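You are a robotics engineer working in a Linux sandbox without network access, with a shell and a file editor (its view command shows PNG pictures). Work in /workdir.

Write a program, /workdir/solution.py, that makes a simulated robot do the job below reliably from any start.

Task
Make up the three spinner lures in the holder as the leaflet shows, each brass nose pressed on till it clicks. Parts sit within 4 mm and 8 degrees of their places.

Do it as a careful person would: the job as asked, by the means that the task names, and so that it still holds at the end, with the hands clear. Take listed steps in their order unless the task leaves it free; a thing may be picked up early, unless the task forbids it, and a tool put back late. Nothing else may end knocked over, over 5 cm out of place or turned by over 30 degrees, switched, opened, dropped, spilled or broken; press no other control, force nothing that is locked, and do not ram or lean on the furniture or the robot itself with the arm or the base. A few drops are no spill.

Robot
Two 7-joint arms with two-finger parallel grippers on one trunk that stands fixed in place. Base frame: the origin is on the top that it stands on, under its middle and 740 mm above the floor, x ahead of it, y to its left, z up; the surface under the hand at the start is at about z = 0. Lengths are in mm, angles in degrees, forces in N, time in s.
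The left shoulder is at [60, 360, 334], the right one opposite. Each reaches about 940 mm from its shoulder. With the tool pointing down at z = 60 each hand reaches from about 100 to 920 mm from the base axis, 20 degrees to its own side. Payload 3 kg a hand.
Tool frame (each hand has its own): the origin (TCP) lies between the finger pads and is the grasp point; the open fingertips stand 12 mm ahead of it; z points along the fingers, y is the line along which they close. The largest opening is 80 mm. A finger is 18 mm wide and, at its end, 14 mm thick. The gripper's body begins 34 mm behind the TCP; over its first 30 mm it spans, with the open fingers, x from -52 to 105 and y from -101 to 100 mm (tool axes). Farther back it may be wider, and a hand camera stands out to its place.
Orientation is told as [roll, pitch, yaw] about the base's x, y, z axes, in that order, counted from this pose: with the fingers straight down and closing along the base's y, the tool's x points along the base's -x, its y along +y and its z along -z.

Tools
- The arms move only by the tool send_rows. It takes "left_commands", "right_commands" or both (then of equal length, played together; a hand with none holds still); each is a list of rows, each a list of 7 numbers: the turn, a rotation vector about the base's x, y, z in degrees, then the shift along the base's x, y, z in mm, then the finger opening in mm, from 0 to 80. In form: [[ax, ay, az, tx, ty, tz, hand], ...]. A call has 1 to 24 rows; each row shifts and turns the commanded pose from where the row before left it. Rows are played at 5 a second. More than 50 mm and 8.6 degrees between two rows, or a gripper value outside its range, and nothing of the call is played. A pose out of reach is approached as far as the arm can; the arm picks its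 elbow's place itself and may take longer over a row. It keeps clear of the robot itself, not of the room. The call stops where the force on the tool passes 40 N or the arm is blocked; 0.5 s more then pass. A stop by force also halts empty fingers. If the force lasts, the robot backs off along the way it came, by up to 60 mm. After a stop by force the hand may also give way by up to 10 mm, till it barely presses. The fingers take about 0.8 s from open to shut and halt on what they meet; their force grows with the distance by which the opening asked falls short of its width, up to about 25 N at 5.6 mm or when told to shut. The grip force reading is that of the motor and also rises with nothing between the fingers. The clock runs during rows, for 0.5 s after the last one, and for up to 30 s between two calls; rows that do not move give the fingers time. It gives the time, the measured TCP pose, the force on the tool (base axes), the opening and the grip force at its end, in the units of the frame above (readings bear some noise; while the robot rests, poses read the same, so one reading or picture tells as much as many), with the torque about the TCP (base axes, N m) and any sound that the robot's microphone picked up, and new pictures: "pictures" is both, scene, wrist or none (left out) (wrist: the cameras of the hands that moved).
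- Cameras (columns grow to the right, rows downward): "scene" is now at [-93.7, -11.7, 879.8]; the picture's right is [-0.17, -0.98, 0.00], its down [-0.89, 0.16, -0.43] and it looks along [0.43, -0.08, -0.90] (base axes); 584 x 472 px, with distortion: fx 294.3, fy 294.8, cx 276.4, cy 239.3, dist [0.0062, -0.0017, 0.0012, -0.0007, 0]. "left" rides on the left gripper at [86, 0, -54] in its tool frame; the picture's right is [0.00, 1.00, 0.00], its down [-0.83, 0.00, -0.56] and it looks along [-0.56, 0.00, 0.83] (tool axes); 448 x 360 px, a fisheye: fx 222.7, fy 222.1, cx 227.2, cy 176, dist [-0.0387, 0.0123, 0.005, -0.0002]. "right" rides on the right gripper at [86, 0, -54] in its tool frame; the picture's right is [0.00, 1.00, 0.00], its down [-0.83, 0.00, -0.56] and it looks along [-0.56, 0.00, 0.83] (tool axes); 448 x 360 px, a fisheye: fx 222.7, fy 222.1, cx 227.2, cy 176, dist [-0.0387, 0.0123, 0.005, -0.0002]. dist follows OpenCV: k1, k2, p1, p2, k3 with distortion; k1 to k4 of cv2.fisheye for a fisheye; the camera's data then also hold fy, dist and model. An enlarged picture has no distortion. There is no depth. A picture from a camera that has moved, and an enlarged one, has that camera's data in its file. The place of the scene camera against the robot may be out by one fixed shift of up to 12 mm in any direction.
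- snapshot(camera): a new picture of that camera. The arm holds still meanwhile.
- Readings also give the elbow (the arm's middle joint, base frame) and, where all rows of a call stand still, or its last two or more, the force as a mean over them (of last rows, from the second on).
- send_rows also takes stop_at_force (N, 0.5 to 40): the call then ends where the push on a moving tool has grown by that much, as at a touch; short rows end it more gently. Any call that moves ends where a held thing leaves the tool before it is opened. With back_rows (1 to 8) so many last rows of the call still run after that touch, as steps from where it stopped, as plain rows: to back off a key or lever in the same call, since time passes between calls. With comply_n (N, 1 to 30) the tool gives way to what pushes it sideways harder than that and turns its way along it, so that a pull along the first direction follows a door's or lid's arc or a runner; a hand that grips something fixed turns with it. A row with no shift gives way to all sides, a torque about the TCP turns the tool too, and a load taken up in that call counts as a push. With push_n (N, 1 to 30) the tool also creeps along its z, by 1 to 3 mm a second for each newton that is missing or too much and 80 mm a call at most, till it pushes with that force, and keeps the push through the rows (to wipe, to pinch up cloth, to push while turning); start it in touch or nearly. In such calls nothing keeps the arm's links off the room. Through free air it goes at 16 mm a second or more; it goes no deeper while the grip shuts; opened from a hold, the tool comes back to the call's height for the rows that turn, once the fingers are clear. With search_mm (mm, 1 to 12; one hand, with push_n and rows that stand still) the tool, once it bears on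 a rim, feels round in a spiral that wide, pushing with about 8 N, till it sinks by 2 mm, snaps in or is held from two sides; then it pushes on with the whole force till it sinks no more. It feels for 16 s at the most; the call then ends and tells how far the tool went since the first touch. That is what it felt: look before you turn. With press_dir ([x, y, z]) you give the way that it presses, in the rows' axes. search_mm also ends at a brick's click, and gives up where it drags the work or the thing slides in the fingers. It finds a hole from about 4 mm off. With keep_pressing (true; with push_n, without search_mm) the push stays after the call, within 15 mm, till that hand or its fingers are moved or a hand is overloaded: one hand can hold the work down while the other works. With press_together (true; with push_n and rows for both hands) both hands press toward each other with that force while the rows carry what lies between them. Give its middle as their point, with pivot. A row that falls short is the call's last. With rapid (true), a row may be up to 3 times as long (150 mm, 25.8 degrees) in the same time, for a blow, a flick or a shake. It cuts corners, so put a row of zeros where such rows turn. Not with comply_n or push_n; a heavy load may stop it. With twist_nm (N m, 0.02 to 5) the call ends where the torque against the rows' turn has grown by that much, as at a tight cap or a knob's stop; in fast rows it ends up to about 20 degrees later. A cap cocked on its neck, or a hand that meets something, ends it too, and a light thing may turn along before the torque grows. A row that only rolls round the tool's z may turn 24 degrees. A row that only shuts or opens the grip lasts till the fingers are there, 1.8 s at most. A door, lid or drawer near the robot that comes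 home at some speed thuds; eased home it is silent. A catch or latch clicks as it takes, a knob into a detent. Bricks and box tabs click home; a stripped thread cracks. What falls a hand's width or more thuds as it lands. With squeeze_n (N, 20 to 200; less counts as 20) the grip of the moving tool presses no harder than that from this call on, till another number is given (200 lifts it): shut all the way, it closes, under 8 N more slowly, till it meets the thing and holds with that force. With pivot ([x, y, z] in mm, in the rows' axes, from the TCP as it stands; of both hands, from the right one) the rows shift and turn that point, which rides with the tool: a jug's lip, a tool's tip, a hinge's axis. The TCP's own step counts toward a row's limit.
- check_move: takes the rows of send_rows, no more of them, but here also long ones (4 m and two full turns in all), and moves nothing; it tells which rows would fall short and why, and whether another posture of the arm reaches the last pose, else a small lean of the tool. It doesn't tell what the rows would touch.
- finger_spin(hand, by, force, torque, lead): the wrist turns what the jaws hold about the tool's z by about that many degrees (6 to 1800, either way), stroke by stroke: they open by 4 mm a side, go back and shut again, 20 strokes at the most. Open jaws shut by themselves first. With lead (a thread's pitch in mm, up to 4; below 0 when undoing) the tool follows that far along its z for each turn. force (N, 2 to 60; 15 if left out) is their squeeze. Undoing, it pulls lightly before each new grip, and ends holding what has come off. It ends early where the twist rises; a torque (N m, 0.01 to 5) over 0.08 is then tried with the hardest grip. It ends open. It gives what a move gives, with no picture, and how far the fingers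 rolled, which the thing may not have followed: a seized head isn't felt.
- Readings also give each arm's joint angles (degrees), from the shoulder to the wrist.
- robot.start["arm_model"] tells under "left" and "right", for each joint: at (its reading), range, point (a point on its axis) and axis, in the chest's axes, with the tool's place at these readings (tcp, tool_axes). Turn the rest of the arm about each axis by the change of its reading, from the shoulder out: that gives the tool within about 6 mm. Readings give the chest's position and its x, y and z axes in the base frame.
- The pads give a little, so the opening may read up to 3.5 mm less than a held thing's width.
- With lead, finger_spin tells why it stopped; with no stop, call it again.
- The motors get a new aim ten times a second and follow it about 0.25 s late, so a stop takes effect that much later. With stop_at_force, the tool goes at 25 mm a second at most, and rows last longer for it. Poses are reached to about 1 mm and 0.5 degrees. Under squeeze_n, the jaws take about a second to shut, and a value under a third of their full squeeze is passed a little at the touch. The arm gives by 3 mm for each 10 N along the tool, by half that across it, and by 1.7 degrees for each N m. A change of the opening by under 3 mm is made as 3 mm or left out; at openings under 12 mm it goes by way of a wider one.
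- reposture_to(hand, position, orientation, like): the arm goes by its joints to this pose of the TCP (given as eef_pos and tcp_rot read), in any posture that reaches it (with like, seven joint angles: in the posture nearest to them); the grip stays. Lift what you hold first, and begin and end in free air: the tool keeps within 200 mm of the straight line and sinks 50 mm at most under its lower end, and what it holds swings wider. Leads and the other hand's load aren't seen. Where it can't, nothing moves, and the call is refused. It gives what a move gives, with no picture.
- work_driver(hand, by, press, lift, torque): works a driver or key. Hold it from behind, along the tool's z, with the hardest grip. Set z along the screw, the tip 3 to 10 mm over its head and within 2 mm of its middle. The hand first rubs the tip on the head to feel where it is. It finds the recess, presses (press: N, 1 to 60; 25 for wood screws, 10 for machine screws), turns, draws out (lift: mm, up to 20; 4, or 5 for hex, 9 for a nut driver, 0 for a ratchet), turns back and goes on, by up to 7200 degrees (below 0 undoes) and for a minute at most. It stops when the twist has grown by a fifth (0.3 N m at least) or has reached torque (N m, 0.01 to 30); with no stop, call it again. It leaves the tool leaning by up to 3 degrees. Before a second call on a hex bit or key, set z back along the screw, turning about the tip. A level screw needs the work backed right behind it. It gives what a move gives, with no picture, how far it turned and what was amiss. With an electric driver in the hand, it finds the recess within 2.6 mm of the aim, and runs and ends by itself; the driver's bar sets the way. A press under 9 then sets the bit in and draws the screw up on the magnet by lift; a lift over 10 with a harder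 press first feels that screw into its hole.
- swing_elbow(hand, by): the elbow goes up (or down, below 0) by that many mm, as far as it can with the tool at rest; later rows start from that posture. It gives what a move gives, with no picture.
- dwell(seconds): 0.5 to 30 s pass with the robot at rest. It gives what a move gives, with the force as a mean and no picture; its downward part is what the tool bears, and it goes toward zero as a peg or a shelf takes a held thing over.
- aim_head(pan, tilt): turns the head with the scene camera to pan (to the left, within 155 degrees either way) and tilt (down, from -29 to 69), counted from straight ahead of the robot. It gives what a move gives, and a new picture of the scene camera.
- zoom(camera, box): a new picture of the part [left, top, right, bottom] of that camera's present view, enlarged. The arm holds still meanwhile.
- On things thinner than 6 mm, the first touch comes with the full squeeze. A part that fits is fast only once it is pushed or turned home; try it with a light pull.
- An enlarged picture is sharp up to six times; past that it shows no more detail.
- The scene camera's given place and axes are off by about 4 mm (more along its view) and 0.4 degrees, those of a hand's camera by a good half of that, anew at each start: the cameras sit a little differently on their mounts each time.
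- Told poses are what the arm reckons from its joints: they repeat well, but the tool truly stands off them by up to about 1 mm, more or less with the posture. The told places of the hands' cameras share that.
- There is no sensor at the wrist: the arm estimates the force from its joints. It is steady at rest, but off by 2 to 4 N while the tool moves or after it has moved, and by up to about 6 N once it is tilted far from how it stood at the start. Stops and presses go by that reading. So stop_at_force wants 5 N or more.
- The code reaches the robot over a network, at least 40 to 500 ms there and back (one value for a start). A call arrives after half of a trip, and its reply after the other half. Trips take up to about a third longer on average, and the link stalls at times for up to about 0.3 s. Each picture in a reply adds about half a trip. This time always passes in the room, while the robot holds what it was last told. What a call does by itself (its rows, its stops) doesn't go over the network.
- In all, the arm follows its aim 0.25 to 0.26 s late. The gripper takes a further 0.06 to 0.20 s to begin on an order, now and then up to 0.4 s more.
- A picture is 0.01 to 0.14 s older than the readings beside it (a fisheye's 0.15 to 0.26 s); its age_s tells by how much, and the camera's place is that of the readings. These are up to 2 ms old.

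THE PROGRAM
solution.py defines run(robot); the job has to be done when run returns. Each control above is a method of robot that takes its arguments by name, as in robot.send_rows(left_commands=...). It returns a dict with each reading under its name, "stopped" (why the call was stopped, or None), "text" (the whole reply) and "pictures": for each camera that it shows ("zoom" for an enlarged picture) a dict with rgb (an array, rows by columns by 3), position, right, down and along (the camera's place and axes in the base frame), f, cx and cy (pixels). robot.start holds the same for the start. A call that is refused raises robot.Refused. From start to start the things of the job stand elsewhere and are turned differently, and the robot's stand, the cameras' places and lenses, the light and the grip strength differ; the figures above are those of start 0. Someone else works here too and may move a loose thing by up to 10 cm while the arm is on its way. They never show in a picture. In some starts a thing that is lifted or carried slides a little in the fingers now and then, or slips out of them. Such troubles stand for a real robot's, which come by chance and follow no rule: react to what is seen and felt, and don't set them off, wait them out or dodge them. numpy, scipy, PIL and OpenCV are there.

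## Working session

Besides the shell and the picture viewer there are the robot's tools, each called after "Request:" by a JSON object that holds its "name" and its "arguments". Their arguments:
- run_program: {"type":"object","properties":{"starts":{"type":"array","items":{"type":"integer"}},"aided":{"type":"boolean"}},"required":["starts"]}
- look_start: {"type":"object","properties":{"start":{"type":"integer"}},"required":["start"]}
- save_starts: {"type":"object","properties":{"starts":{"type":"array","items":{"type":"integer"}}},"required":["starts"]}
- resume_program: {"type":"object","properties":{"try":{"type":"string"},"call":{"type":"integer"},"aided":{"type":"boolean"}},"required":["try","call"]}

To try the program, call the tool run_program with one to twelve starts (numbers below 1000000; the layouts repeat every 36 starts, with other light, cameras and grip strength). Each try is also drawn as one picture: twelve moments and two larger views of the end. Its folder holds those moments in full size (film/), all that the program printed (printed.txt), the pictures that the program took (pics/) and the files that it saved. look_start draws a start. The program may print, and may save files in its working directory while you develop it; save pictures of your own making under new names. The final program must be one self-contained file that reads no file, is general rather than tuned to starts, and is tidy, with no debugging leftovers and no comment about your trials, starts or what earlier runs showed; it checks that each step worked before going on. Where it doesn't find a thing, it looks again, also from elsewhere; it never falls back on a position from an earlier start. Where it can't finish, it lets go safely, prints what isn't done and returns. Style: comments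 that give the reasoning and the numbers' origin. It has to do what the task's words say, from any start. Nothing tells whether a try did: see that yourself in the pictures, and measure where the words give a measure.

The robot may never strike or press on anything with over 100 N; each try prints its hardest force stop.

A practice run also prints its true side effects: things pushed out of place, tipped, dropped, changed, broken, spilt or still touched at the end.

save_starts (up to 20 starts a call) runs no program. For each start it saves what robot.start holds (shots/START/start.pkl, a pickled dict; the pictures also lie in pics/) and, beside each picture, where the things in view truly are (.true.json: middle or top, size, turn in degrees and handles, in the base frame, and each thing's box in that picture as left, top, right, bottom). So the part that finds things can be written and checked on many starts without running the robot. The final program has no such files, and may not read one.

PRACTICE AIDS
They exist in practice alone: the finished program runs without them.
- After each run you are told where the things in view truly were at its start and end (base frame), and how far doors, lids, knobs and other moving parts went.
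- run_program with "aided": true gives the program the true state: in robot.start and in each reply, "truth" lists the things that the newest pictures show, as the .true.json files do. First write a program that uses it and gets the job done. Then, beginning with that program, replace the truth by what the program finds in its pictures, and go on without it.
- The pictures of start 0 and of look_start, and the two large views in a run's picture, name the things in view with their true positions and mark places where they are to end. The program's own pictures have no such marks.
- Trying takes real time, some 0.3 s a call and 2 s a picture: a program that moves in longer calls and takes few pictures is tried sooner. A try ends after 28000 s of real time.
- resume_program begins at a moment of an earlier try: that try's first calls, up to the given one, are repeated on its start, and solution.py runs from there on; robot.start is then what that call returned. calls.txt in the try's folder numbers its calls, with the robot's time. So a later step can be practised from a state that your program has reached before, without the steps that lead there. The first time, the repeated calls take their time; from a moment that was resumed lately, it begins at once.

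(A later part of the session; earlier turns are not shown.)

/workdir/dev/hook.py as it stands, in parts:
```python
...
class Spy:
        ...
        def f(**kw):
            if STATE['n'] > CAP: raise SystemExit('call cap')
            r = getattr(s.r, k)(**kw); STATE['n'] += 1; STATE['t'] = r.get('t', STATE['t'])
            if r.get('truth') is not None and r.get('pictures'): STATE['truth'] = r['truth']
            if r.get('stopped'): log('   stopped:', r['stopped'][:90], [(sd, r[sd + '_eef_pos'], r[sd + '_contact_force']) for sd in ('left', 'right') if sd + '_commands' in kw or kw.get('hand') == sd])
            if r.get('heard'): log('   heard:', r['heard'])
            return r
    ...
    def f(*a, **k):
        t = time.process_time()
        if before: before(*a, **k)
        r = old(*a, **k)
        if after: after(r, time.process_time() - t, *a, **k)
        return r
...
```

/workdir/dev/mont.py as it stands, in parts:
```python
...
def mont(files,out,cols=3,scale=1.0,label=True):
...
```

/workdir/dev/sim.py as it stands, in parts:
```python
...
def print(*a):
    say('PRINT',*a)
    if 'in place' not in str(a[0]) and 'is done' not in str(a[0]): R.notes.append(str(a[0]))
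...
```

```bash
cd /workdir; cat src/k_job.py
```

```text
# ---------------------------------------------------------------------------------------------
# The job
# ---------------------------------------------------------------------------------------------

ATTEMPTS = 10  # for each part; shifting it counts as one

# Where to feel for the way in. A bore or a hole takes what is within 1 to 1.3 mm of its middle;
# pictures are least sure along the line of sight, which is the first coordinate here.
PECKS = [radius * heading(yaw) for radius, yaws in ((0, [0]), (1.6, (0, 180, 60, 240, 120, 300)), (3.2, (0, 180)),
                                                    (2.8, range(30, 360, 60)), (4.8, (0, 180))) for yaw in yaws]


class Job:
    def __init__(self, robot):
        self.scout = Scout(robot)
        self.bench = self.scout.bench
        self.grip = None  # while a part is held

    @property
    def arm(self):
        return self.scout.active

    # Choosing

    def obstacles_later(self, arm, part, but=None):
        """What will stand round a part once the bodies are in the holder, `but` for one lure."""
        bodies = [other for other in self.scout.parts if other.shape is BODY]
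        top = SEAT[NOSE] + 27 if part.shape is NOSE else WIRE_TIP
        lures = [lure for lure in self.scout.lures if lure is not but]
        return self.scout.obstacles(arm, [part, *bodies, *self.scout.placed()]) + [
            thing for lure in lures for thing in (post(lure.hole, 8, top), *self.blades(lure))]

    @staticmethod
    def blades(lure):
        return footprints(lure.parts[PROPELLER]) if PROPELLER in lure.parts else []

    def way_to_shift(self, part, arms, later=False):
        """The price and the best Grip or Drag for getting a part somewhere else, now or `later`."""
        then = {arm: self.obstacles_later(arm, part) for arm in arms}
        obstacles = then if later else {arm: self.scout.obstacles(arm, [part]) for arm in arms}
        found = sorted((grip for arm in arms for grip in takings(arm, part, obstacles[arm], rough=True)),
                       key=lambda grip: grip.pose.price)
        plans = [(grip.pose.price + least_set_down(grip), grip) for grip in distinct(found)]
        # Dragging is less sure than a fair grip, and stands nothing up.
        extra = 60 + AGAIN * (not stands(part))
        if best(plans)[0] > extra + 20 and not (part.shape is BODY and stands(part)):
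            plans += [(price + extra, drag) for arm in arms for price, drag in drags(arm, part, obstacles[arm], then[arm])]
        return best(plans)

    def choose(self, part, lure, arms, reluctance):
        """A Grip or Drag for the part, or None; and whether that takes it straight to the lure."""
        price, grip = best((grip.pose.price + pose.price, grip) for arm in arms for grip, pose in threadings(
            arm, takings(arm, part, self.scout.obstacles(arm, [part]), rough=False),
            lure, self.bench.holder, self.scout.obstacles(arm, lure.parts.values())))
        if price > reluctance:
            shifting_price, plan = self.way_to_shift(part, arms)
            if shifting_price + reluctance < price:
                return plan, False
        return grip, True

    def spots(self, part, next_arm):
        """Places on the bench and the boards to put a part on for `next_arm`, the best first."""
        spots = self.bench.spot(*np.meshgrid(np.arange(-60, 320, 15.0), np.arange(60, 760, 15.0))).reshape(-1, 3)
        for board in self.bench.boards:
            spots[beside(self.bench.outline(board), spots) < -25, 2] = BOARD_TOP
        room = roominess(self.obstacles_later(self.arm, part) + self.scout.obstacles(self.arm), spots)
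        cost = 100 * (1 - room) + 0.02 * level_distance(spots.T, self.arm.place)
        # An arm can turn and tilt its hand most freely at 350 to 530 from its base.
        for arm, weight in ((self.arm, 0.1), (next_arm, 0.25)):
            cost += weight * np.maximum(np.abs(level_distance(spots.T, arm.base) - 440) - 90, 0)
        chosen = []
        for index in np.argsort(cost):
            if len(chosen) < 6 and room[index] > 0.3 and all(level_distance(spots[index], spot) > 45 for spot in chosen):
                chosen.append(spots[index])
        return chosen

    def next_steps(self, arm, part):
        """The grips that would get a part further, each at the cost of all that follows from it."""
        if not stands(part):
            options = [replace(grip, cost=grip.cost + least_set_down(grip)) for grip in grips(part, rough=True)]
            return [grip for grip in options if grip.cost < AGAIN] or options
        lure = self.lure_for(part)
        options, costs = grips(part, rough=False), {}
        for grip, pose in threadings(arm, options, lure, self.bench.holder, self.obstacles_later(arm, part, but=lure)):
            costs[grip.likeness] = min(costs.get(grip.likeness, np.inf), pose.price)
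        return [replace(grip, cost=grip.cost + costs[grip.likeness]) for grip in options if grip.likeness in costs]

    def lure_for(self, part):
        lures = self.scout.lacking(part.shape) or self.scout.lures
        return min(lures, key=lambda lure: part.mismatch[PALETTE[part.shape][lure.mark]])

    def settings(self, spot, next_arm, steps):
        """Poses for putting the held part down on a spot, at a cost that includes the next step.

        `steps` keeps the grips for that step from one spot to the next.
        """
        arm, grip, found = self.arm, self.grip, []
        for tilt, offset, cost in set_downs(grip):
            moves = [(grip.opening, spot + turn(yaw * UP) @ offset, tool_axes(yaw, tilt), LIFT, cost) for yaw in YAWS]
            poses = [pose for pose in rated(arm, self.scout.obstacles(arm), moves) if np.isfinite(pose.cost)]
            landings = [landed(grip.held.carried(pose.place, pose.axes), spot[2]) for pose in poses]
            if poses:
                if tilt not in steps:
                    steps[tilt] = self.next_steps(next_arm, landings[0])
                moves = [step.taking(landing) for landing in landings for step in steps[tilt]]
                costs = [pose.price for pose in rated(next_arm, self.obstacles_later(next_arm, grip.held), moves)]
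                onward = np.reshape(costs, (len(poses), -1)).min(axis=1, initial=3 * AGAIN)
                found += [replace(pose, cost=pose.cost + more) for pose, more in zip(poses, onward)]
        return found

    # Handling

    def check_hold(self):
        if abs(self.arm.gap - self.grip.width) > min(2.5, 0.7 * self.grip.width):
            name = self.grip.held.shape.name
            if self.arm.gap > 0.6:
                raise Setback(f"the {name} has turned in the fingers")
            self.grip = None
            self.scout.clues.append(self.arm.place)
            raise Setback(f"the {name} is not in the fingers")

    def pick(self, part, grip):
        arm, pose = grip.pose.arm, grip.pose
        self.scout.go([pose])
        arm.set_fingers(grip.opening)
        down = (arm.move(pose.place + 8 * UP, pose.axes, step=5, touch=8) and arm.move(pose.place, step=2, touch=7))
        if down:
            arm.trim(pose.place)
            arm.set_fingers(0)
        if not down or abs(arm.gap - grip.width) > min(2.5, 0.7 * grip.width):
            pose.shun()
            message = f"the fingers closed to {arm.gap} mm" if down else "the hand met something"
            arm.set_fingers(grip.opening)
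            raise Setback(f"{message} in taking the {part.shape.name}")
        # Closing centres the part between the pads.
        held = part.seen_from(arm.place, arm.axes)
        self.grip = replace(grip, held=replace(held, place=held.place + [0, grip.held.middle[1] - held.middle[1], 0]))
        self.scout.parts.remove(part)
        arm.move(pose.place + LIFT * UP, step=10)
        self.check_hold()

    def let_go(self, z):
        """Open the fingers and rise to z. Returns where the part was left."""
        arm, grip, self.grip = self.arm, self.grip, None
        part = grip.held.carried(arm.place, arm.axes)
        arm.set_fingers(grip.opening)
        arm.move(at_height(arm.aim, z), step=10)
        return part

    def put_down(self):
        """Put the held part where it can best be taken from again, standing if it can, or else back."""
        scout, arm, grip = self.scout, self.arm, self.grip
        for lure in scout.lures:
            lure.doubtful = False
        back = replace(grip.pose, cost=10 * AGAIN)
        steps = {next_arm: {} for next_arm in (scout.arms[0], arm)}
        spots = [(rank, spot, next_arm) for next_arm in steps for rank, spot in enumerate(self.spots(grip.held, next_arm))]
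        poses = [back]
        for rank, spot, next_arm in sorted(spots, key=lambda entry: entry[0]):
            if min(pose.price for pose in poses) > least_set_down(grip) + 60 + 10 * rank:
                poses += self.settings(spot, next_arm, steps[next_arm])
        pose = scout.go(poses, grip.load)
        if arm.gap < 0.6:
            self.check_hold()
        if arm.move(pose.place + 12 * UP, pose.axes, step=5, touch=8):
            arm.move(pose.place, step=1.5, touch=5.5)
        part = self.let_go(pose.place[2] + LIFT)
        if pose.cost > 3 * AGAIN:
            # This leads nowhere, so the next try is to go differently.
            pose.shun()
            grip.pose.shun()
        scout.parts.append(part if pose is back else landed(part, self.bench.ground(part.middle)))

    def drag(self, part, drag):
        scout, arm, pose = self.scout, drag.pose.arm, drag.pose
        scout.go([pose])
        pose.shun()  # should the part stay where it is, the next try is to go differently
        arm.set_fingers(0)
        if not arm.move(pose.place + 5 * UP, pose.axes, step=5, touch=8):
            raise Setback(f"the hand met something over the {part.shape.name}")
        arm.trim(pose.place + 5 * UP)
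        if arm.move(arm.aim - 9 * UP, step=1, touch=5.5):
            raise Setback(f"the {part.shape.name} is not under the fingertips")
        # The arm gives by 0.3 mm for each newton, so this presses with about 4 N.
        arm.move(arm.aim - 1.2 * UP, loaded=True)
        arm.move(arm.aim + drag.shift, step=3, touch=14, loaded=True)
        arm.move(arm.place + LIFT * UP, step=5)
        scout.parts.remove(part)
        scout.parts.append(replace(part, place=part.place + at_height(arm.place - pose.place, 0)))

    def look_in_hand(self):
        """Measure how the part sits in the fingers now."""
        arm, held = self.arm, self.grip.held
        expected = held.carried(arm.place, arm.axes)
        pictures = [arm.look(expected.middle + 10 * UP * (held.shape is BODY), 45 if held.shape is BODY else 28)]

        def hidden(points, _):
            local = (points - arm.place) @ arm.axes
            return (np.abs(local[:, 1]) > arm.gap / 2 - 0.5) & (local[:, 2] < 14)

        # One view tells little along its line of sight; a part is likelier to have slid down than aside.
        frame = np.c_[np.cross(arm.axes[:, 1], UP), arm.axes[:, 1], UP]
        shifts = np.array(list(itertools.product([0], (-1, -0.5, 0, 0.5, 1), np.arange(-12, 6, 0.5)))) @ frame.T
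        sway = 0.7 if held.shape is BODY else 4
        guesses = [held.carried(arm.place, turn(k * 2.5 * sway * frame[:, 1]) @ arm.axes) for k in (0, -1, 1, -2, 2)]
        fits = [refine(guess, pictures, (0.4, 1.5, 3), (0.7, sway, 3), frame, hidden=hidden)
                for guess in (scan([guess], pictures, shifts, 0.5, hidden)[0] for guess in guesses)]
        fit = max(fits, key=lambda fit: fit.share + 0.08 * (fit is fits[0]))
        if fit.share > SURE:
            self.grip.held = fit.seen_from(arm.place, arm.axes)
        return self.grip.held.carried(arm.place, arm.axes)

    def find_entry(self, lure):
        """Measure the tip of the lure's wire or, while it has none, the middle of its hole."""
        if not lure.parts:
            hole = find_hole(lure.hole, self.arm.look_twice(lure.hole, 30, 20))
            return hole and hole.place
        body = lure.parts[BODY]
        bare = max([HOLDER_TOP + 10] + [fit.points[:, 2].max() + 1 for fit in lure.parts.values() if fit is not body])
        pictures = self.arm.look_twice(at_height(body.place, (bare + WIRE_TIP) / 2), (WIRE_TIP - bare) / 2 + 15, 20)
        body = find_standing([replace(body, place=at_height(body.place, SEAT[BODY]))], pictures, lambda points, _: points[:, 2] < bare, 5)
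        return body and body.place + 90 * body.axes[:, 2]

    def thread(self, lure):
        """Bring the held part onto the lure's wire, or a body into its hole, and let go."""
        scout, arm, grip = self.scout, self.arm, self.grip
        shape = grip.held.shape
        plans = threadings(arm, [grip], lure, self.bench.holder, scout.obstacles(arm, lure.parts.values()))
        pose = scout.go([pose for _, pose in plans], grip.load)
        hover = pose.place + pose.rise * UP
        release = grip.held.carried(pose.place, pose.axes).place[2]
        self.check_hold()
        lure.doubtful = True
        entry = self.find_entry(lure)
        arm.move(hover, pose.axes)
        self.check_hold()
        part = self.look_in_hand()
        if entry is None or part.tilt > 12:
            pose.shun()
            raise Setback("the way in is not to be seen" if entry is None else f"the {shape.name} has turned in the fingers")
        axes = turn(part.tilt * unit(np.cross(part.axes[:, 2], UP))) @ pose.axes if part.tilt > 3 else pose.axes
        mouth, sight = axes @ grip.held.place, turn((yaw_of(axes[:, 1]) - 90) * UP)
        arm.heard.clear()
        for peck in PECKS:
            above = entry + sight @ peck + 3.5 * UP - mouth
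            arm.move(above, axes, step=5)
            arm.trim(above)
            self.check_hold()
            if arm.move(arm.aim - 10 * UP, step=1, touch=5.5):
                break
            arm.move(at_height(arm.aim, above[2]), step=5)
        else:
            pose.shun()
            raise Setback(f"the {shape.name} does not go on")
        arm.move(at_height(arm.aim, release - mouth[2]), step=1 if shape is NOSE else 2, touch=7)
        if shape is NOSE:
            self.press(lure)
        self.check_seat(lure, self.let_go(max(hover[2], WIRE_TIP + 22) + 13 * (shape is NOSE)), close=True)
        lure.doubtful = False

    def press(self, lure):
        """Push down on the nose, a millimetre at a time, until it clicks.

        The arm gives by 0.3 mm for each newton, so ten steps come to about 30 N. The nose itself
        has 1.2 mm to go: more means that it slides in the fingers.
        """
        arm, start = self.arm, self.arm.place[2]
        for _ in range(10):
            if any("snap" in sound or "click" in sound for sound in arm.heard) or start - arm.place[2] > 3:
                break
            arm.move(arm.aim - UP, loaded=True)
        lure.clicked = any("snap" in sound or "click" in sound for sound in arm.heard)
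        arm.move(at_height(arm.aim, arm.place[2]), loaded=True)

    def press_with_fingertips(self, lure):
        """Press on the eye of a nose that the grip alone did not get home."""
        nose = lure.parts[NOSE]
        axes = [tool_axes(yaw) for yaw in YAWS]
        place = nose.place + (27 + 12) * UP
        pose = self.scout.go([pose for arm in self.scout.arms for pose in
                              arm.rate(self.scout.obstacles(arm, lure.parts.values()), [place] * len(axes), axes, 0, 15)])
        arm = pose.arm
        arm.set_fingers(0)
        arm.trim(place + 15 * UP)
        arm.heard.clear()
        if not arm.move(arm.aim - 20 * UP, step=1, touch=5.5):
            self.press(lure)
        arm.move(place + 20 * UP, step=10)
        arm.set_fingers(20)
        self.check_seat(lure, nose)

    def check_seat(self, lure, part, close=False):
        """See that the part sits on the lure: from where the hand is, if `close`, then from elsewhere."""
        shape, known = part.shape, part.shape in lure.parts
        guess = Fit(shape, at_height(lure.hole, SEAT[shape]), turn(yaw_of(part.axes[:, 0]) * UP))
        guesses = [guess.turned(yaw * UP) for yaw in (range(0, 180, 10) if shape is PROPELLER else [0])]
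        hidden = covered_by([self.bench.outline(self.bench.holder)], guess.place)
        middle, reach = (guess.place + 50 * UP, 50) if shape is BODY else (guess.middle, 34)
        lure.parts.setdefault(shape, guess)
        try:
            for here in (close, False):
                pictures = self.arm.look_twice(middle, reach, 20) if here else self.scout.glance(middle, reach, lure.parts[shape])[0]
                fit = find_standing(guesses, pictures, hidden, 4 + SEAT[shape] / 8, range(-4, 14), 1 if shape is BODY else 4)
                if fit:
                    break
        finally:
            if not known:
                del lure.parts[shape]
        if not fit:
            raise Setback(f"the {shape.name} is not to be seen on the {MARKS[lure.mark]} lure")
        lure.parts[shape] = fit
        if abs(fit.place[2] - SEAT[shape]) > 3.5:
            lure.trouble = f"its {shape.name} sits {fit.place[2] - SEAT[shape]:+.0f} mm off its height"

    def recover(self):
        """After a setback: get the hand clear, and put down what it still holds."""
        arm = self.arm
        try:
            if arm and arm.place[2] < 135:
                arm.move(arm.place + LIFT * UP, arm.axes, step=10)
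            if self.grip and arm.gap < 0.6:
                self.grip = None
            if self.grip:
                self.put_down()
        except Setback as setback:
            print(setback)

    # The steps

    def carry_out(self, part, plan):
        if isinstance(plan, Drag):
            self.drag(part, plan)
        else:
            self.pick(part, plan)
            self.put_down()

    def shift(self, part, plan):
        """Get a part out of the way."""
        part = self.scout.remeasure(part, plan.pose)
        _, plan = self.way_to_shift(part, [plan.pose.arm])
        if plan is None:
            raise Setback(f"no room to take the {part.shape.name}")
        self.carry_out(part, plan)
        self.scout.remeasure(self.scout.parts[-1])

    def clear_holder(self):
        """Move away the parts that the wires would make hard to get at."""
        scout, left = self.scout, []
        for _ in range(ATTEMPTS):
            if scout.missing():
                self.attempt(scout.search_near)
            parts = [part for part in scout.parts if part.shape is not BODY and part not in left
                     and beside(self.bench.outline(self.bench.holder), part.middle) < 110]
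            for part in parts:
                later, _ = self.way_to_shift(part, scout.arms, later=True)
                now, plan = self.way_to_shift(part, scout.arms) if later > 45 else (np.inf, None)
                if now + 20 < later:
                    print(f"moving the {part.colour} {part.shape.name} away from the holder")
                    self.attempt(self.shift, part, plan)
                    break
                left.append(part)
            else:
                return

    def make_room(self, part):
        for other in sorted(self.scout.parts, key=lambda other: level_distance(other.middle, part.middle)):
            if other is not part and level_distance(other.middle, part.middle) < 110:
                _, plan = self.way_to_shift(other, self.scout.arms)
                if plan:
                    return self.shift(other, plan)
        raise Setback(f"no room to take the {part.colour} {part.shape.name}")

    def advance(self, shape, lure, attempt):
        """Do the next thing toward getting such a part onto the lure."""
        scout = self.scout
        if shape in lure.parts:
            return self.press_with_fingertips(lure)
        if lure.doubtful:
            # A part that left the fingers over the lure may have found its own way.
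            lure.doubtful = False
            return self.check_seat(lure, Fit(shape, lure.hole, self.bench.holder.axes))
        part, reluctance = scout.find(shape, lure), 70 + 25 * attempt
        plan, _ = self.choose(part, lure, scout.arms, reluctance)
        if plan is None:
            return self.make_room(part)
        part = scout.remeasure(part, plan.pose)
        if part not in scout.choices(shape, lure):
            return
        plan, direct = self.choose(part, lure, [plan.pose.arm], reluctance)
        if plan and direct:
            self.pick(part, plan)
            self.thread(lure)
        elif plan:
            self.carry_out(part, plan)

    def attempt(self, action, *arguments):
        """Run a step. Returns what went wrong, if anything."""
        try:
            if self.grip:
                self.put_down()
            action(*arguments)
        except Setback as setback:
            print(setback)
            self.recover()
            return setback

    def do(self):
        scout = self.scout
        for step in (scout.set_up, scout.take_stock, scout.correct_head, self.clear_holder):
            if all(self.attempt(step) for _ in range(3)) and not scout.lures:
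                return
        for (shape, _, colours), lure in itertools.product(LEAFLET, scout.lures):
            setbacks = []
            for attempt in itertools.count():
                if lure.trouble or shape in lure.parts and (lure.clicked or shape is not NOSE):
                    break
                if attempt == ATTEMPTS or sum(isinstance(setback, Lost) for setback in setbacks) == 2:
                    lure.trouble = str(setbacks[-1]) if setbacks else f"its {shape.name} could not be fitted"
                else:
                    setbacks += filter(None, [self.attempt(self.advance, shape, lure, attempt)])
            if not lure.trouble:
                print(f"{MARKS[lure.mark]} lure: {colours[lure.mark]} {shape.name} in place")


def run(robot):
    job = Job(robot)
    job.do()
    job.attempt(job.scout.park)
    for lure in job.scout.lures:
        print(f"The {MARKS[lure.mark]} lure is " + (f"not done: {lure.trouble}." if lure.trouble else "done."))
    if not job.scout.lures:
        print("No lure is done: the holder could not be measured.")
```

```bash
cd /workdir; cat dev/hook.py dev/sim.py dev/both.sh dev/draw.py dev/lib.py dev/sv.py dev/ed.py
```

```text
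# ======================= development hooks (not part of the final program) =======================
import pickle, time, builtins, traceback
np.set_printoptions(precision=2, suppress=True, linewidth=200)
CAP = 1150; LOG = open('log.txt', 'w'); STATE = dict(n=0, t=0, truth={}, img=0); SAVE = []
def log(*a): LOG.write('[%d %.0fs] ' % (STATE['n'], STATE['t']) + ' '.join(map(str, a)) + '\n'); LOG.flush()
def print(*a):
    log('PRINT', *a)
    if 'in place' not in str(a[0]) and 'moving the' not in str(a[0]): builtins.print(*a)
def enc(p): return dict(png=cv2.imencode('.png', p.rgb)[1], eye=p.eye, axes=p.axes, focal=p.focal, centre=p.centre)
class Spy:
    def __init__(s, robot): s.r = robot; s.start = robot.start; s.Refused = robot.Refused
    def __getattr__(s, k):
        def f(**kw):
            if STATE['n'] > CAP: raise SystemExit('call cap')
            r = getattr(s.r, k)(**kw); STATE['n'] += 1; STATE['t'] = r.get('t', STATE['t'])
            if r.get('truth') is not None and r.get('pictures'): STATE['truth'] = r['truth']
            if r.get('stopped'): log('   stopped:', r['stopped'][:90], [(sd, r[sd + '_eef_pos'], r[sd + '_contact_force']) for sd in ('left', 'right') if sd + '_commands' in kw or kw.get('hand') == sd])
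            if r.get('heard'): log('   heard:', r['heard'])
            return r
        return f
def near_truth(fit):
    T = [t for t in STATE['truth'] or [] if fit.shape.name.split()[-1] in t['name'] and 'board' not in t['name']]
    c = fit.place + fit.axes[:, 2] * fit.shape.points[:, 2].max() / 2
    if not T: return None
    t = min(T, key=lambda t: np.linalg.norm(t['centre'] - c)); return t['name'], c - t['centre'], t['tilt']
def desc(fit):
    if fit is None: return 'None'
    return '%s %s share %.2f at %s tilt %.1f yaw %.0f | %s' % (fit.colour if fit.mismatch else '', fit.shape.name, fit.share, fit.place, fit.tilt, yaw_of(fit.axes[:, 0]), near_truth(fit))
def pdesc(p): return '%s cost %.0f room %.1f yaw %.0f tilt %.0f at %s q %s' % (p.arm.side, p.cost, p.room, yaw_of(p.axes[:, 1]) - 90, np.degrees(np.arctan2(p.axes[2, 0], -p.axes[2, 2])), p.place, np.round(p.posture))
RECENT = []
def keep(kind, fit, count, **more):
    SAVE.append(dict(kind=kind, n=STATE['n'], pics=[enc(p) for p in RECENT[-count:]], truth=STATE['truth'],
                     fit=fit and (fit.shape.name, fit.place, fit.axes, fit.share), **more))
def wrap(owner, name, before=None, after=None):
    old = getattr(owner, name) if owner else globals()[name]
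    def f(*a, **k):
        t = time.process_time()
        if before: before(*a, **k)
        r = old(*a, **k)
        if after: after(r, time.process_time() - t, *a, **k)
        return r
    setattr(owner, name, f) if owner else globals().__setitem__(name, f)
wrap(Arm, 'look', after=lambda r, t, *a, **k: RECENT.append(r))
wrap(Scout, 'calibrate', after=lambda r, t, s, arm: log('calibrated', arm.side, len(r), arm.camera_error, s.bench.holder.place, '%.0fs' % t))
wrap(Scout, 'correct_head', after=lambda r, t, s: log('head', s.bench.camera_error, len(s.sightings), 'rack', s.bench.rack.place, 'boards', [b.place for b in s.bench.boards]))
wrap(Scout, 'read_marks', after=lambda r, t, s, p: log('lures', [(l.mark, l.hole) for l in s.lures]))
wrap(Scout, 'survey', before=lambda s: log('SURVEY')); wrap(Scout, 'sweep', before=lambda s: log('SWEEP'))
wrap(Scout, 'inspect', after=lambda r, t, s, place, *a, **k: (log(' inspect', s.active.side, 'nw', np.round([place @ s.bench.inward, place @ s.bench.along]), desc(r), '%.0fs' % t), keep('inspect', r, 2, place=place)))
wrap(Job, 'choose', after=lambda r, t, *a: log(' choose', r[1], r[0] and (r[0].opening, pdesc(r[0].pose)), '%.0fs' % t))
wrap(Job, 'pick', before=lambda s, part, g: log(' pick', part.shape.name, g.opening, pdesc(g.pose)), after=lambda r, t, s, *a: log('  gap', s.arm.gap, 'held', s.grip.held.place))
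_held = {}
wrap(Job, 'look_in_hand', before=lambda s: _held.update(h=s.grip.held),
     after=lambda r, t, s: (log('  in hand', desc(r), 'moved', s.grip.held.middle - _held['h'].middle, 'gap', s.arm.gap, 'fitted' if s.grip.held is not _held['h'] else 'NOFIT'),
                            keep('hand', r, 1, held=(_held['h'].place, _held['h'].axes), tool=(s.arm.place, s.arm.axes), gap=s.arm.gap)))
wrap(Job, 'find_entry', after=lambda r, t, s, lure: (log('  entry', None if r is None else r - lure.hole, s.arm.side, np.round(s.arm.posture), 'tilt %.0f' % np.degrees(np.arctan2(s.arm.axes[2, 0], -s.arm.axes[2, 2]))), keep('entry', None, 2, entry=r, hole=lure.hole, stack=len(lure.parts))))
wrap(None, 'find_standing', after=lambda r, t, g, *a, **k: (log('   upright', desc(r)), keep('upright', r, 2, guess=(g[0].shape.name, g[0].place, g[0].axes))) if len(a) > 3 else log('   up share', r and round(r.share, 2)))
wrap(Job, 'let_go', before=lambda s, z: log('  let go at', s.arm.place, 'F', s.arm.force, 'gap', s.arm.gap, 'tilt %.0f' % np.degrees(np.arctan2(s.arm.axes[2, 0], -s.arm.axes[2, 2])), 'part', s.grip.held.carried(s.arm.place, s.arm.axes).place, 'tilt %.0f' % s.grip.held.carried(s.arm.place, s.arm.axes).tilt))
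wrap(Job, 'press', after=lambda r, t, s, lure: log('  pressed', lure.clicked, s.arm.place))
_run = run
def run(robot):
    try: _run(Spy(robot))
    except SystemExit: log('CAP'); builtins.print('CAP')
    except Exception: log(traceback.format_exc()); raise
    finally: pickle.dump(SAVE, open('save.pkl', 'wb')); log('cpu %.0f' % time.process_time())

_travel = Arm.travel
def _t(s, obstacles, goal, load=()):
    try: _travel(s, obstacles, goal, load)
    except Setback as e: log('   travel:', e, np.round(s.posture), np.round(goal)); raise
Arm.travel = _t
# kinematic stand-in for the robot: checks the planning on the shown layouts and on random ones
exec(open('/workdir/dev/lib.py').read())
import copy, builtins, traceback
W={**pickle.load(open('/workdir/dev/world0.pkl','rb')),**pickle.load(open('/workdir/dev/world1.pkl','rb'))}
DIRS=sorted(W,key=lambda s:s[-3:]); SH={s.name:s for s in SEAT}
try: LITE=pickle.load(open('/workdir/dev/lite.pkl','rb'))
except FileNotFoundError:
    LITE={}
    for d in DIRS:
        D=pickle.load(open('/workdir/'+d+'/data.pkl','rb')); LITE[d]=dict(start={k:v for k,v in D['start'].items() if k!='pictures'},leaf=D['leaf'])
    pickle.dump(LITE,open('/workdir/dev/lite.pkl','wb'))
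VERB=int(os.environ.get('V',0))
def say(*a):
    if VERB: builtins.print('[%d]'%R.calls,*a,flush=True)
def print(*a):
    say('PRINT',*a)
    if 'in place' not in str(a[0]) and 'is done' not in str(a[0]): R.notes.append(str(a[0]))
def tinted(f,c): return replace(f,mismatch={k:0. if k==c else 1. for k in PALETTE[f.shape]},share=.9,length=50)
class Sim(FakeRobot):
    def __init__(s,d,seed):
        super().__init__(LITE[d]['start']); s.d=d; s.calls=s.pics=s.picks=0; s.notes=[]; s.held=None; s.rng=np.random.default_rng(seed); s.seed=seed
        s.k={a:Kinematics(s.start,a) for a in('left','right')}; s.q={a:np.array(s.start[a+'_joint angles'],float) for a in s.k}; s.gap={a:80. for a in s.k}; s.on=[]; s.heard=None; s.worst=0
    def populate(s,job):
        b=job.bench; w=W[s.d]; b.leaflet=LITE[s.d]['leaf']
        b.holder,b.rack,*b.boards=[Fit(sh,*x) for sh,x in zip((HOLDER,RACK,BOARD,BOARD),w['big'])]; s.job=job
        parts=[Fit(SH[n],p,a) for n,p,a,m,_ in w['parts'] if s.seed==0 or n=='body']; s.parts=parts
        for sh in SEAT:
            while sum(p.shape is sh for p in parts)<3: parts.append(s.scatter(sh))
            for p,c in zip([p for p in parts if p.shape is sh],s.rng.permutation(PALETTE[sh])): p.__dict__.update(tinted(p,c).__dict__)
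    def scatter(s,sh,near=None,spread=100):
        b=s.job.bench
        while True:
            X=b.spot(s.rng.uniform(-65,310),s.rng.uniform(20,790)) if near is None else at_height(near+s.rng.uniform(-spread,spread,3),0)
            lying=sh is NOSE or s.rng.random()<(.04 if near is None else .5)
            f=Fit(sh,X,turn(s.rng.uniform(0,360)*UP)@turn([0,90*lying,0] if sh is not PROPELLER else [90*lying,0,0])); f=replace(f,place=f.place-f.points[:,2].min()*UP)
            things=b.obstacles()+[t for p in s.parts+s.on for t in footprints(p)]
            for bd in b.boards:
                if beside(b.outline(bd),f.points).max()<-2: f=replace(f,place=f.place+12*UP); things.remove(b.outline(bd))
            if min(beside(t,f.points).min()-(30 if t[-1]>120 else 0) for t in things)>(4 if near is None else 1) and level_distance(X,b.spot(-212,297))>155: return f
    def reply(s):
        s.calls+=1; out={'stopped':None,'heard':s.heard}; s.heard=None
        for a,k in s.k.items():
            p,A,_,_=k.forward(s.q[a][None]); out.update({a+'_eef_pos':p[0],a+'_tcp_rot':Rotation.from_matrix(A[0]@FINGERS_DOWN).as_euler('xyz',degrees=True),a+'_joint angles':s.q[a],a+'_contact_force':np.zeros(3),a+'_finger_gap':s.gap[a]})
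        if s.calls>2500: raise SystemExit
        return out
    def check(s,a,qs,what):
        if s.job.bench.holder is None or not s.job.scout.lures: return
        p,A,_,_=s.k[a].forward(qs); things=s.job.bench.obstacles()+[t for f in s.parts+s.on if what=='travel' or level_distance(f.middle,p[-1])>45 and level_distance(f.middle,p[0])>45 for t in footprints(f)]
        c=clearance(things,*hand_balls(p,A,s.gap[a])).min()
        if c<-1.5: s.notes.append('HIT %s %.0f at call %d'%(what,c,s.calls)); say(s.notes[-1])
    def reposture_to(s,hand,position,orientation,like):
        s.check(hand,np.linspace(s.q[hand],like,5),'travel'); s.q[hand]=np.array(like); s.slip(hand); return s.reply()
    def slip(s,a):
        if s.held and s.rng.random()<SLIP:
            p=s.k[a].forward(s.q[a][None])[0][0]
            if s.held.shape is not BODY: f=s.scatter(s.held.shape,p,60); s.parts.append(tinted(f,s.held.colour)); s.held=None; s.gap[a]=0; s.notes.append('slip')
    def send_rows(s,stop_at_force=None,**kw):
        (key,rows),=kw.items(); a=key[:-9]; rows=np.array(rows); k=s.k[a]; (p,),(A,),_,_=k.forward(s.q[a][None]); q0=s.q[a]
        if np.abs(rows[:,:6]).max()>0:
            for r in rows: p=p+r[3:6]; A=turn(r[:3])@A
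            q,_=k.refine(p[None],A[None],q0[None]); s.q[a]=q[0]; s.check(a,np.linspace(q0,q[0],4),'rows')
            if s.held and s.held.shape is NOSE and abs(s.held.carried(p,A).place[2]-82)<1.5: s.heard='snap'
        o=rows[-1,6]
        if o==0 and s.gap[a]>0 and not s.held:
            f=min(s.parts,key=lambda f:level_distance(f.middle,p),default=None); s.gap[a]=0
            if f and s.want and f.shape is s.want.held.shape and np.linalg.norm(f.seen_from(p,A).middle-s.want.held.middle)<4: s.parts.remove(f); s.held=replace(s.want.held,mismatch=f.mismatch); s.gap[a]=s.want.width-.4; s.picks+=1
        elif o>0:
            s.gap[a]=o
            if s.held:
                f=s.held.carried(p,A); s.held=None; l=[l for l in s.job.scout.lures if level_distance(l.hole,f.place)<3]
                if l: s.on.append(replace(f,place=at_height(l[0].hole,SEAT[f.shape])))
                else:
                    s.parts.append(landed(f,s.job.bench.ground(f.middle)))
        return s.reply()
def look(s,place,reach): R.calls+=1; R.pics+=1; return None
Arm.look=look
def set_up(s):
    R.populate(R.job); b=s.bench
    for a in s.arms: R.q[a.side]=a.home.copy(); R.gap[a.side]=30.; a.read(R.reply()); a.aim,a.aim_axes,a.opening=a.place,a.axes,30.; a.mount=np.array([86,0,-54.]),np.eye(3)
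    s.unsure=[block(b.rack.place,yaw_of(b.rack.axes[:,0]),104,0,96,20)]
    s.lures=[Lure(k,b.holder.place+b.holder.axes@[(k-1)*60,0,24]) for k in range(3)]; R.calls+=60
Scout.set_up=set_up; Scout.correct_head=lambda s:None; Bench.photograph=lambda s:None; Bench.map=lambda s:None; Bench.uncorrected=lambda s,p:p
Bench.blobs=lambda s,p,st:[(.5,at_height(f.middle,8)) for f in R.parts if not(f.shape is BODY and f.tilt<20)]
def recognise(pictures,place,shapes,obstacles,reach=14):
    c=[f for f in R.parts if f.shape in shapes and level_distance(f.middle,place)<reach]; return replace(min(c,key=lambda f:level_distance(f.middle,place))) if c else None
def find_standing(guesses,pictures,hidden,reach,heights=(0,),sway=1):
    c=[f for f in R.parts+R.on if f.shape is guesses[0].shape and level_distance(f.place,guesses[0].place)<reach]; return replace(c[0]) if c else None
def find_hole(place,pictures): return Fit(HOLE,place,np.eye(3))
Job.look_in_hand=lambda s:(look(0,0,0),s.grip.held.carried(s.arm.place,s.arm.axes))[1]
def pdesc(p): return '%s cost %.0f room %.1f yaw %.0f tilt %.0f nw %s q %s' % (p.arm.side, p.cost, p.room, yaw_of(p.axes[:, 1]) - 90, np.degrees(np.arctan2(p.axes[2, 0], -p.axes[2, 2])), nw(p.place), np.round(p.posture))
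def nw(p): return np.round([p@R.job.bench.inward,p@R.job.bench.along]).astype(int)
_pick=Job.pick
def pick(s,part,grip):
    R.want=grip; say('pick',part.shape.name,'tilt %.0f'%part.tilt,nw(part.middle),'open %.0f'%grip.opening,pdesc(grip.pose))
    if grip.pose.cost>60: R.notes.append('dear %s %s %.0f r%.1f'%(part.shape.name,nw(part.middle),grip.pose.cost,grip.pose.room))
    _pick(s,part,grip)
Job.pick=pick
_drag=Job.drag
def drag(s,part,d):
    R.want=None; say('drag',part.shape.name,nw(part.middle),'by',nw(d.shift),pdesc(d.pose)); R.notes.append('drag %s %s %.0f r%.1f'%(part.shape.name,nw(part.middle),d.pose.cost,d.pose.room))
    s.scout.go([d.pose]); d.pose.shun(); s.arm.set_fingers(0); s.arm.move(d.pose.place,d.pose.axes); s.arm.move(d.pose.place+d.shift); s.arm.move(s.arm.aim+40*UP)
    f=min(R.parts,key=lambda f:level_distance(f.middle,part.middle)); f.place=f.place+d.shift; f.place[2]+=s.bench.ground(f.middle)-f.points[:,2].min(); s.scout.parts.remove(part); s.scout.parts.append(replace(f))
Job.drag=drag
_go=Scout.go
def go(s,poses,load=()):
    p=_go(s,poses,load)
    if load: say('  to',pdesc(p))
    return p
Scout.go=go
SLIP=float(os.environ.get('SLIP',0))
def one(i,seed):
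    global R
    R=Sim(DIRS[i],seed); t=time.process_time(); job=R.job=Job(R)
    try: job.do(); job.attempt(job.scout.park)
    except SystemExit: R.notes.append('CAP')
    except Exception: traceback.print_exc()
    from collections import Counter
    builtins.print(i,seed,'OK ' if len(R.on)==15 else 'FAIL','calls',R.calls,'pics',R.pics,'picks',R.picks,'cpu %.0f'%(time.process_time()-t),'|','; '.join('%s%s'%(k,' x%d'%v if v>1 else '') for k,v in Counter(R.notes).items()),flush=True)
    return job
if __name__=='__main__':
    for a in sys.argv[1:]:
        i,seed=a.split(':')
        for i in (range(*map(int,i.split('-'))) if '-' in i else [int(i)]): one(i,int(seed))
#!/bin/sh
# usage: both.sh "argsA" "argsB"
cd /workdir; export OMP_NUM_THREADS=1 OPENBLAS_NUM_THREADS=1
python dev/sim.py $1 > /tmp/a.txt 2>&1 & python dev/sim.py $2 > /tmp/b.txt 2>&1; wait; cat /tmp/a.txt /tmp/b.txt | cut -c1-330 | sed 's/ away from the holder//g'
def draw(job,parts,centre=None,span=150,px=420,extra=()):
    b=job.bench; c=nw(centre) if centre is not None else (130,400)
    n,w=np.meshgrid(c[0]+np.linspace(span,-span,px),c[1]+np.linspace(-span,span,px),indexing='ij'); P=b.spot(n,w)
    H=np.zeros(n.shape)
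    for t in b.obstacles()+list(extra): H=np.maximum(H,(beside(t,P)<0)*t[-1])
    im=np.dstack([np.uint8(255-np.clip(np.sqrt(H)*22,0,230))]*3)
    for p in parts:
        for s in p.shape.solids:
            X=p.place+s@p.axes.T; uv=np.c_[(X@b.along-c[1]+span),(c[0]+span-X@b.inward)]*px/2/span
            cv2.fillConvexPoly(im,cv2.convexHull(np.int32(uv)),(220,60,30) if p.shape is not BODY else (0,0,255))
    return np.ascontiguousarray(im)
import pickle,sys,glob,time,json,os
sys.path.insert(0,'/workdir/dev')
import numpy as np
from mont import mont
np.set_printoptions(precision=2,suppress=True,linewidth=170)
exec(''.join(open(f).read() for f in sorted(glob.glob('/workdir/src/*.py')))); exec(open('/workdir/dev/ov.py').read())
def dec(d):
    p=object.__new__(Picture); p.rgb=cv2.imdecode(d['png'],1); p.eye,p.axes,p.focal,p.centre=d['eye'],d['axes'],d['focal'],d['centre']; p.fisheye=False; p.edge_maps={}; return p
class FakeRobot:
    Refused=RuntimeError
    def __init__(s,start): s.start=dict(start); s.start['pictures']={k:dict(rgb=np.zeros((360,448,3),np.uint8),position=[0,0,0],right=[1,0,0],down=[0,1,0],along=[0,0,1],f=222,cx=224,cy=180) for k in('left','right')}
def loadrun(d,cls=None):
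    D=pickle.load(open(d+'/data.pkl','rb')); r=FakeRobot(D['start']); b=(cls or Bench)(r)
    b.tiles=[dec(t) for t in D['tiles']]; b.holder=Fit(HOLDER,*D['holder']); b.rack=Fit(RACK,*D['rack']); b.boards=[Fit(BOARD,*x) for x in D['boards']]; b.leaflet=D['leaf']
    return D,r,b
exec(open('/workdir/dev/lib.py').read())
SH={s.name:s for s in (BODY,BIG_BEAD,SMALL_BEAD,PROPELLER,NOSE)}
def load(d): return pickle.load(open(d+'/save.pkl','rb'))
def fit_of(e): return e['fit'] and Fit(SH[e['fit'][0]],e['fit'][1],e['fit'][2],e['fit'][3])
if __name__=='__main__':
    S=load(sys.argv[1]); lo,hi=int(sys.argv[2]),int(sys.argv[3]); kinds=sys.argv[4].split(',') if len(sys.argv)>4 else None
    ims=[]
    for e in S:
        if lo<=e['n']<=hi and (not kinds or e['kind'] in kinds):
            for p in e['pics']:
                p=dec(p); f=fit_of(e); im=overlay(p,[f] if f else []); cv2.putText(im,'%d %s'%(e['n'],e['kind']),(4,18),0,.6,(0,255,255),2); ims.append(im)
    mont(ims[:20],'/workdir/v/m.png',5 if len(ims)>8 else 4,.7 if len(ims)>8 else .85)
def sub(p,*pairs):
    p='/workdir/src/'+p; s=open(p).read()
    for a,b in pairs:
        assert s.count(a)==1,(p,a,s.count(a)); s=s.replace(a,b)
    open(p,'w').write(s)
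def between(p,a,b,new):
    p='/workdir/src/'+p; s=open(p).read(); i=s.index(a); j=s.index(b,i) if b else len(s); open(p,'w').write(s[:i]+new+s[j:])
```

```bash
cd /workdir; ls runs/021_start146 runs/021_start146/film | head -40; ls runs/021_start146/pics | head -20; ls runs | head -30; ls shots | head -30
```

```text
runs/021_start146:
calls.txt
film
film.png
log.txt
pics
printed.txt
save.pkl
solution.py

runs/021_start146/film:
00_0s.png
01_46s.png
02_105s.png
03_191s.png
04_307s.png
05_480s.png
06_740s.png
07_917s.png
08_1132s.png
09_1400s.png
10_1823s.png
11_2240s.png
000_left.json
000_left.png
000_right.json
000_right.png
000_scene.json
000_scene.png
010_scene.json
010_scene.png
011_zoom.json
011_zoom.png
012_zoom.json
012_zoom.png
013_zoom.json
013_zoom.png
014_zoom.json
014_zoom.png
015_zoom.json
015_zoom.png
016_zoom.json
016_zoom.png
002_start1
003_start0
004_start0
004_start5
005_start0
006_start0
007_start0
008_start0
009_start0
010_start36
010_start37
010_start38
010_start39
010_start40
011_start0
012_start0
013_start0
014_start0
015_start108
015_start110
016_start111
016_start112
017_start108
017_start109
017_start110
017_start113
017_start114
017_start115
017_start116
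017_start117
0
1
10
11
12
13
14
15
16
17
18
19
2
3
4
5
6
7
8
9
```

View /workdir/start0/pics/000_scene.png

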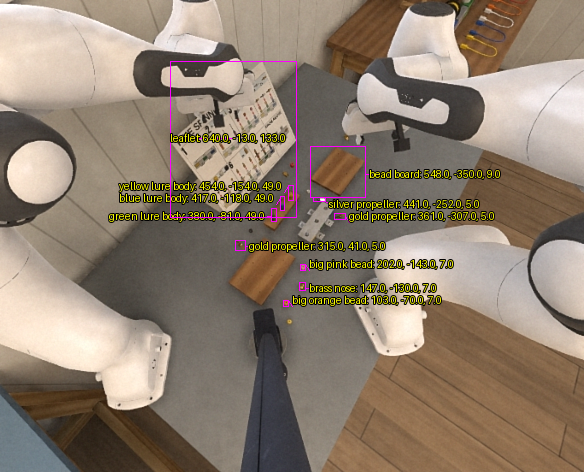

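```bash
cd /workdir; ls runs/019_start144/pics | head -30; ls runs/019_start144/film; python - <<'E'
import cv2
im=cv2.imread('runs/019_start144/film/05_'+[f for f in __import__('os').listdir('runs/019_start144/film') if f.startswith('05_')][0][3:]); print(im.shape)
E
```

```text
000_left.json
000_left.png
000_right.json
000_right.png
000_scene.json
000_scene.png
013_scene.json
013_scene.png
014_zoom.json
014_zoom.png
015_zoom.json
015_zoom.png
016_zoom.json
016_zoom.png
017_zoom.json
017_zoom.png
018_zoom.json
018_zoom.png
019_zoom.json
019_zoom.png
020_zoom.json
020_zoom.png
021_zoom.json
021_zoom.png
026_zoom.json
026_zoom.png
031_zoom.json
031_zoom.png
033_zoom.json
033_zoom.png
00_0s.png
01_16s.png
02_38s.png
03_54s.png
04_75s.png
05_100s.png
06_120s.png
07_156s.png
08_193s.png
09_232s.png
10_297s.png
11_330s.png
(400, 640, 3)
```

View /workdir/runs/021_start146/film/03_191s.png

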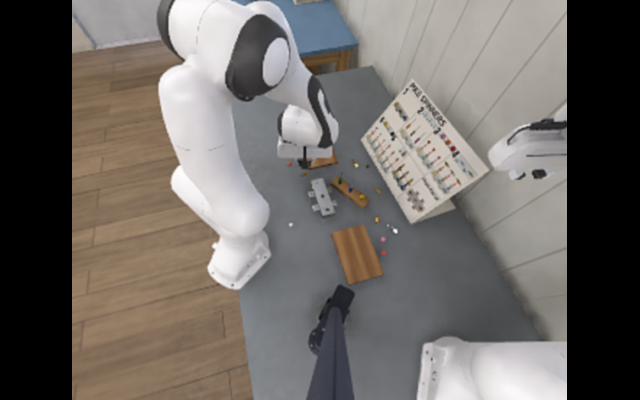

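```bash
cd /workdir; rm -f v/m.png; python - <<'E'
import cv2,sys,glob,json,numpy as np
sys.path.insert(0,'dev')
from mont import mont
ims=[cv2.imread(f)[:,:,::-1] for f in ['runs/019_start144/pics/014_zoom.png','runs/019_start144/pics/015_zoom.png','shots/0/pics/000_left.png','shots/0/pics/000_right.png'] if glob.glob(f)]
print([i.shape for i in ims], glob.glob('shots/0/*'))
ims=[cv2.resize(np.ascontiguousarray(i),(584,472)) for i in ims]
mont(ims,'v/m.png',2,1.2)
E
cat dev/mont.py; cat dev/ov.py
```

```text
[(475, 584, 3), (475, 584, 3), (360, 448, 3), (360, 448, 3)] ['shots/0/start.pkl', 'shots/0/pics']
import sys,cv2,numpy as np
def mont(files,out,cols=3,scale=1.0,label=True):
    ims=[cv2.imread(f) if isinstance(f,str) else f for f in files]
    h=max(i.shape[0] for i in ims); w=max(i.shape[1] for i in ims)
    rows=(len(ims)+cols-1)//cols
    M=np.zeros((rows*h,cols*w,3),np.uint8)
    for k,i in enumerate(ims):
        r,c=divmod(k,cols); M[r*h:r*h+i.shape[0],c*w:c*w+i.shape[1]]=i
        if label and isinstance(files[k],str): cv2.putText(M,files[k].split('/')[-1][:-4],(c*w+3,r*h+14),0,0.5,(0,255,255),1)
    if scale!=1: M=cv2.resize(M,None,fx=scale,fy=scale,interpolation=cv2.INTER_AREA if scale<1 else cv2.INTER_CUBIC)
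    cv2.imwrite(out,M)
if __name__=='__main__':
    mont(sys.argv[4:],sys.argv[1],int(sys.argv[2]),float(sys.argv[3]))
def overlay(pic,fits,scale=1,col=(255,0,255)):
    im=cv2.resize(pic.rgb[:,:,::-1],None,fx=scale,fy=scale,interpolation=cv2.INTER_CUBIC).copy()
    for f in fits:
        P,_=f.shape.edges(f.place,f.axes,pic)
        for u in (pic.project(P)+.5)*scale-.5:
            if abs(u).max()<5000: cv2.circle(im,(int(u[0]*16),int(u[1]*16)),12,col,-1,cv2.LINE_AA,4)
    return im
def loadpic(f):
    import json
    d=json.load(open(f[:-4]+'.json')); d['rgb']=cv2.imread(f)[:,:,::-1]; return Picture(d)
def crop(im,pic,X,r,scale,out=440):
    u=pic.project(X)*scale; h=r*pic.pixels_per_mm(X)*scale
    M=np.float32([[out/2/h,0,out/2-u[0]*out/2/h],[0,out/2/h,out/2-u[1]*out/2/h]]); return cv2.warpAffine(im,M,(out,out),flags=cv2.INTER_AREA)
import pickle,sys,glob,time
from mont import mont
np.set_printoptions(precision=2,suppress=True,linewidth=170)
```

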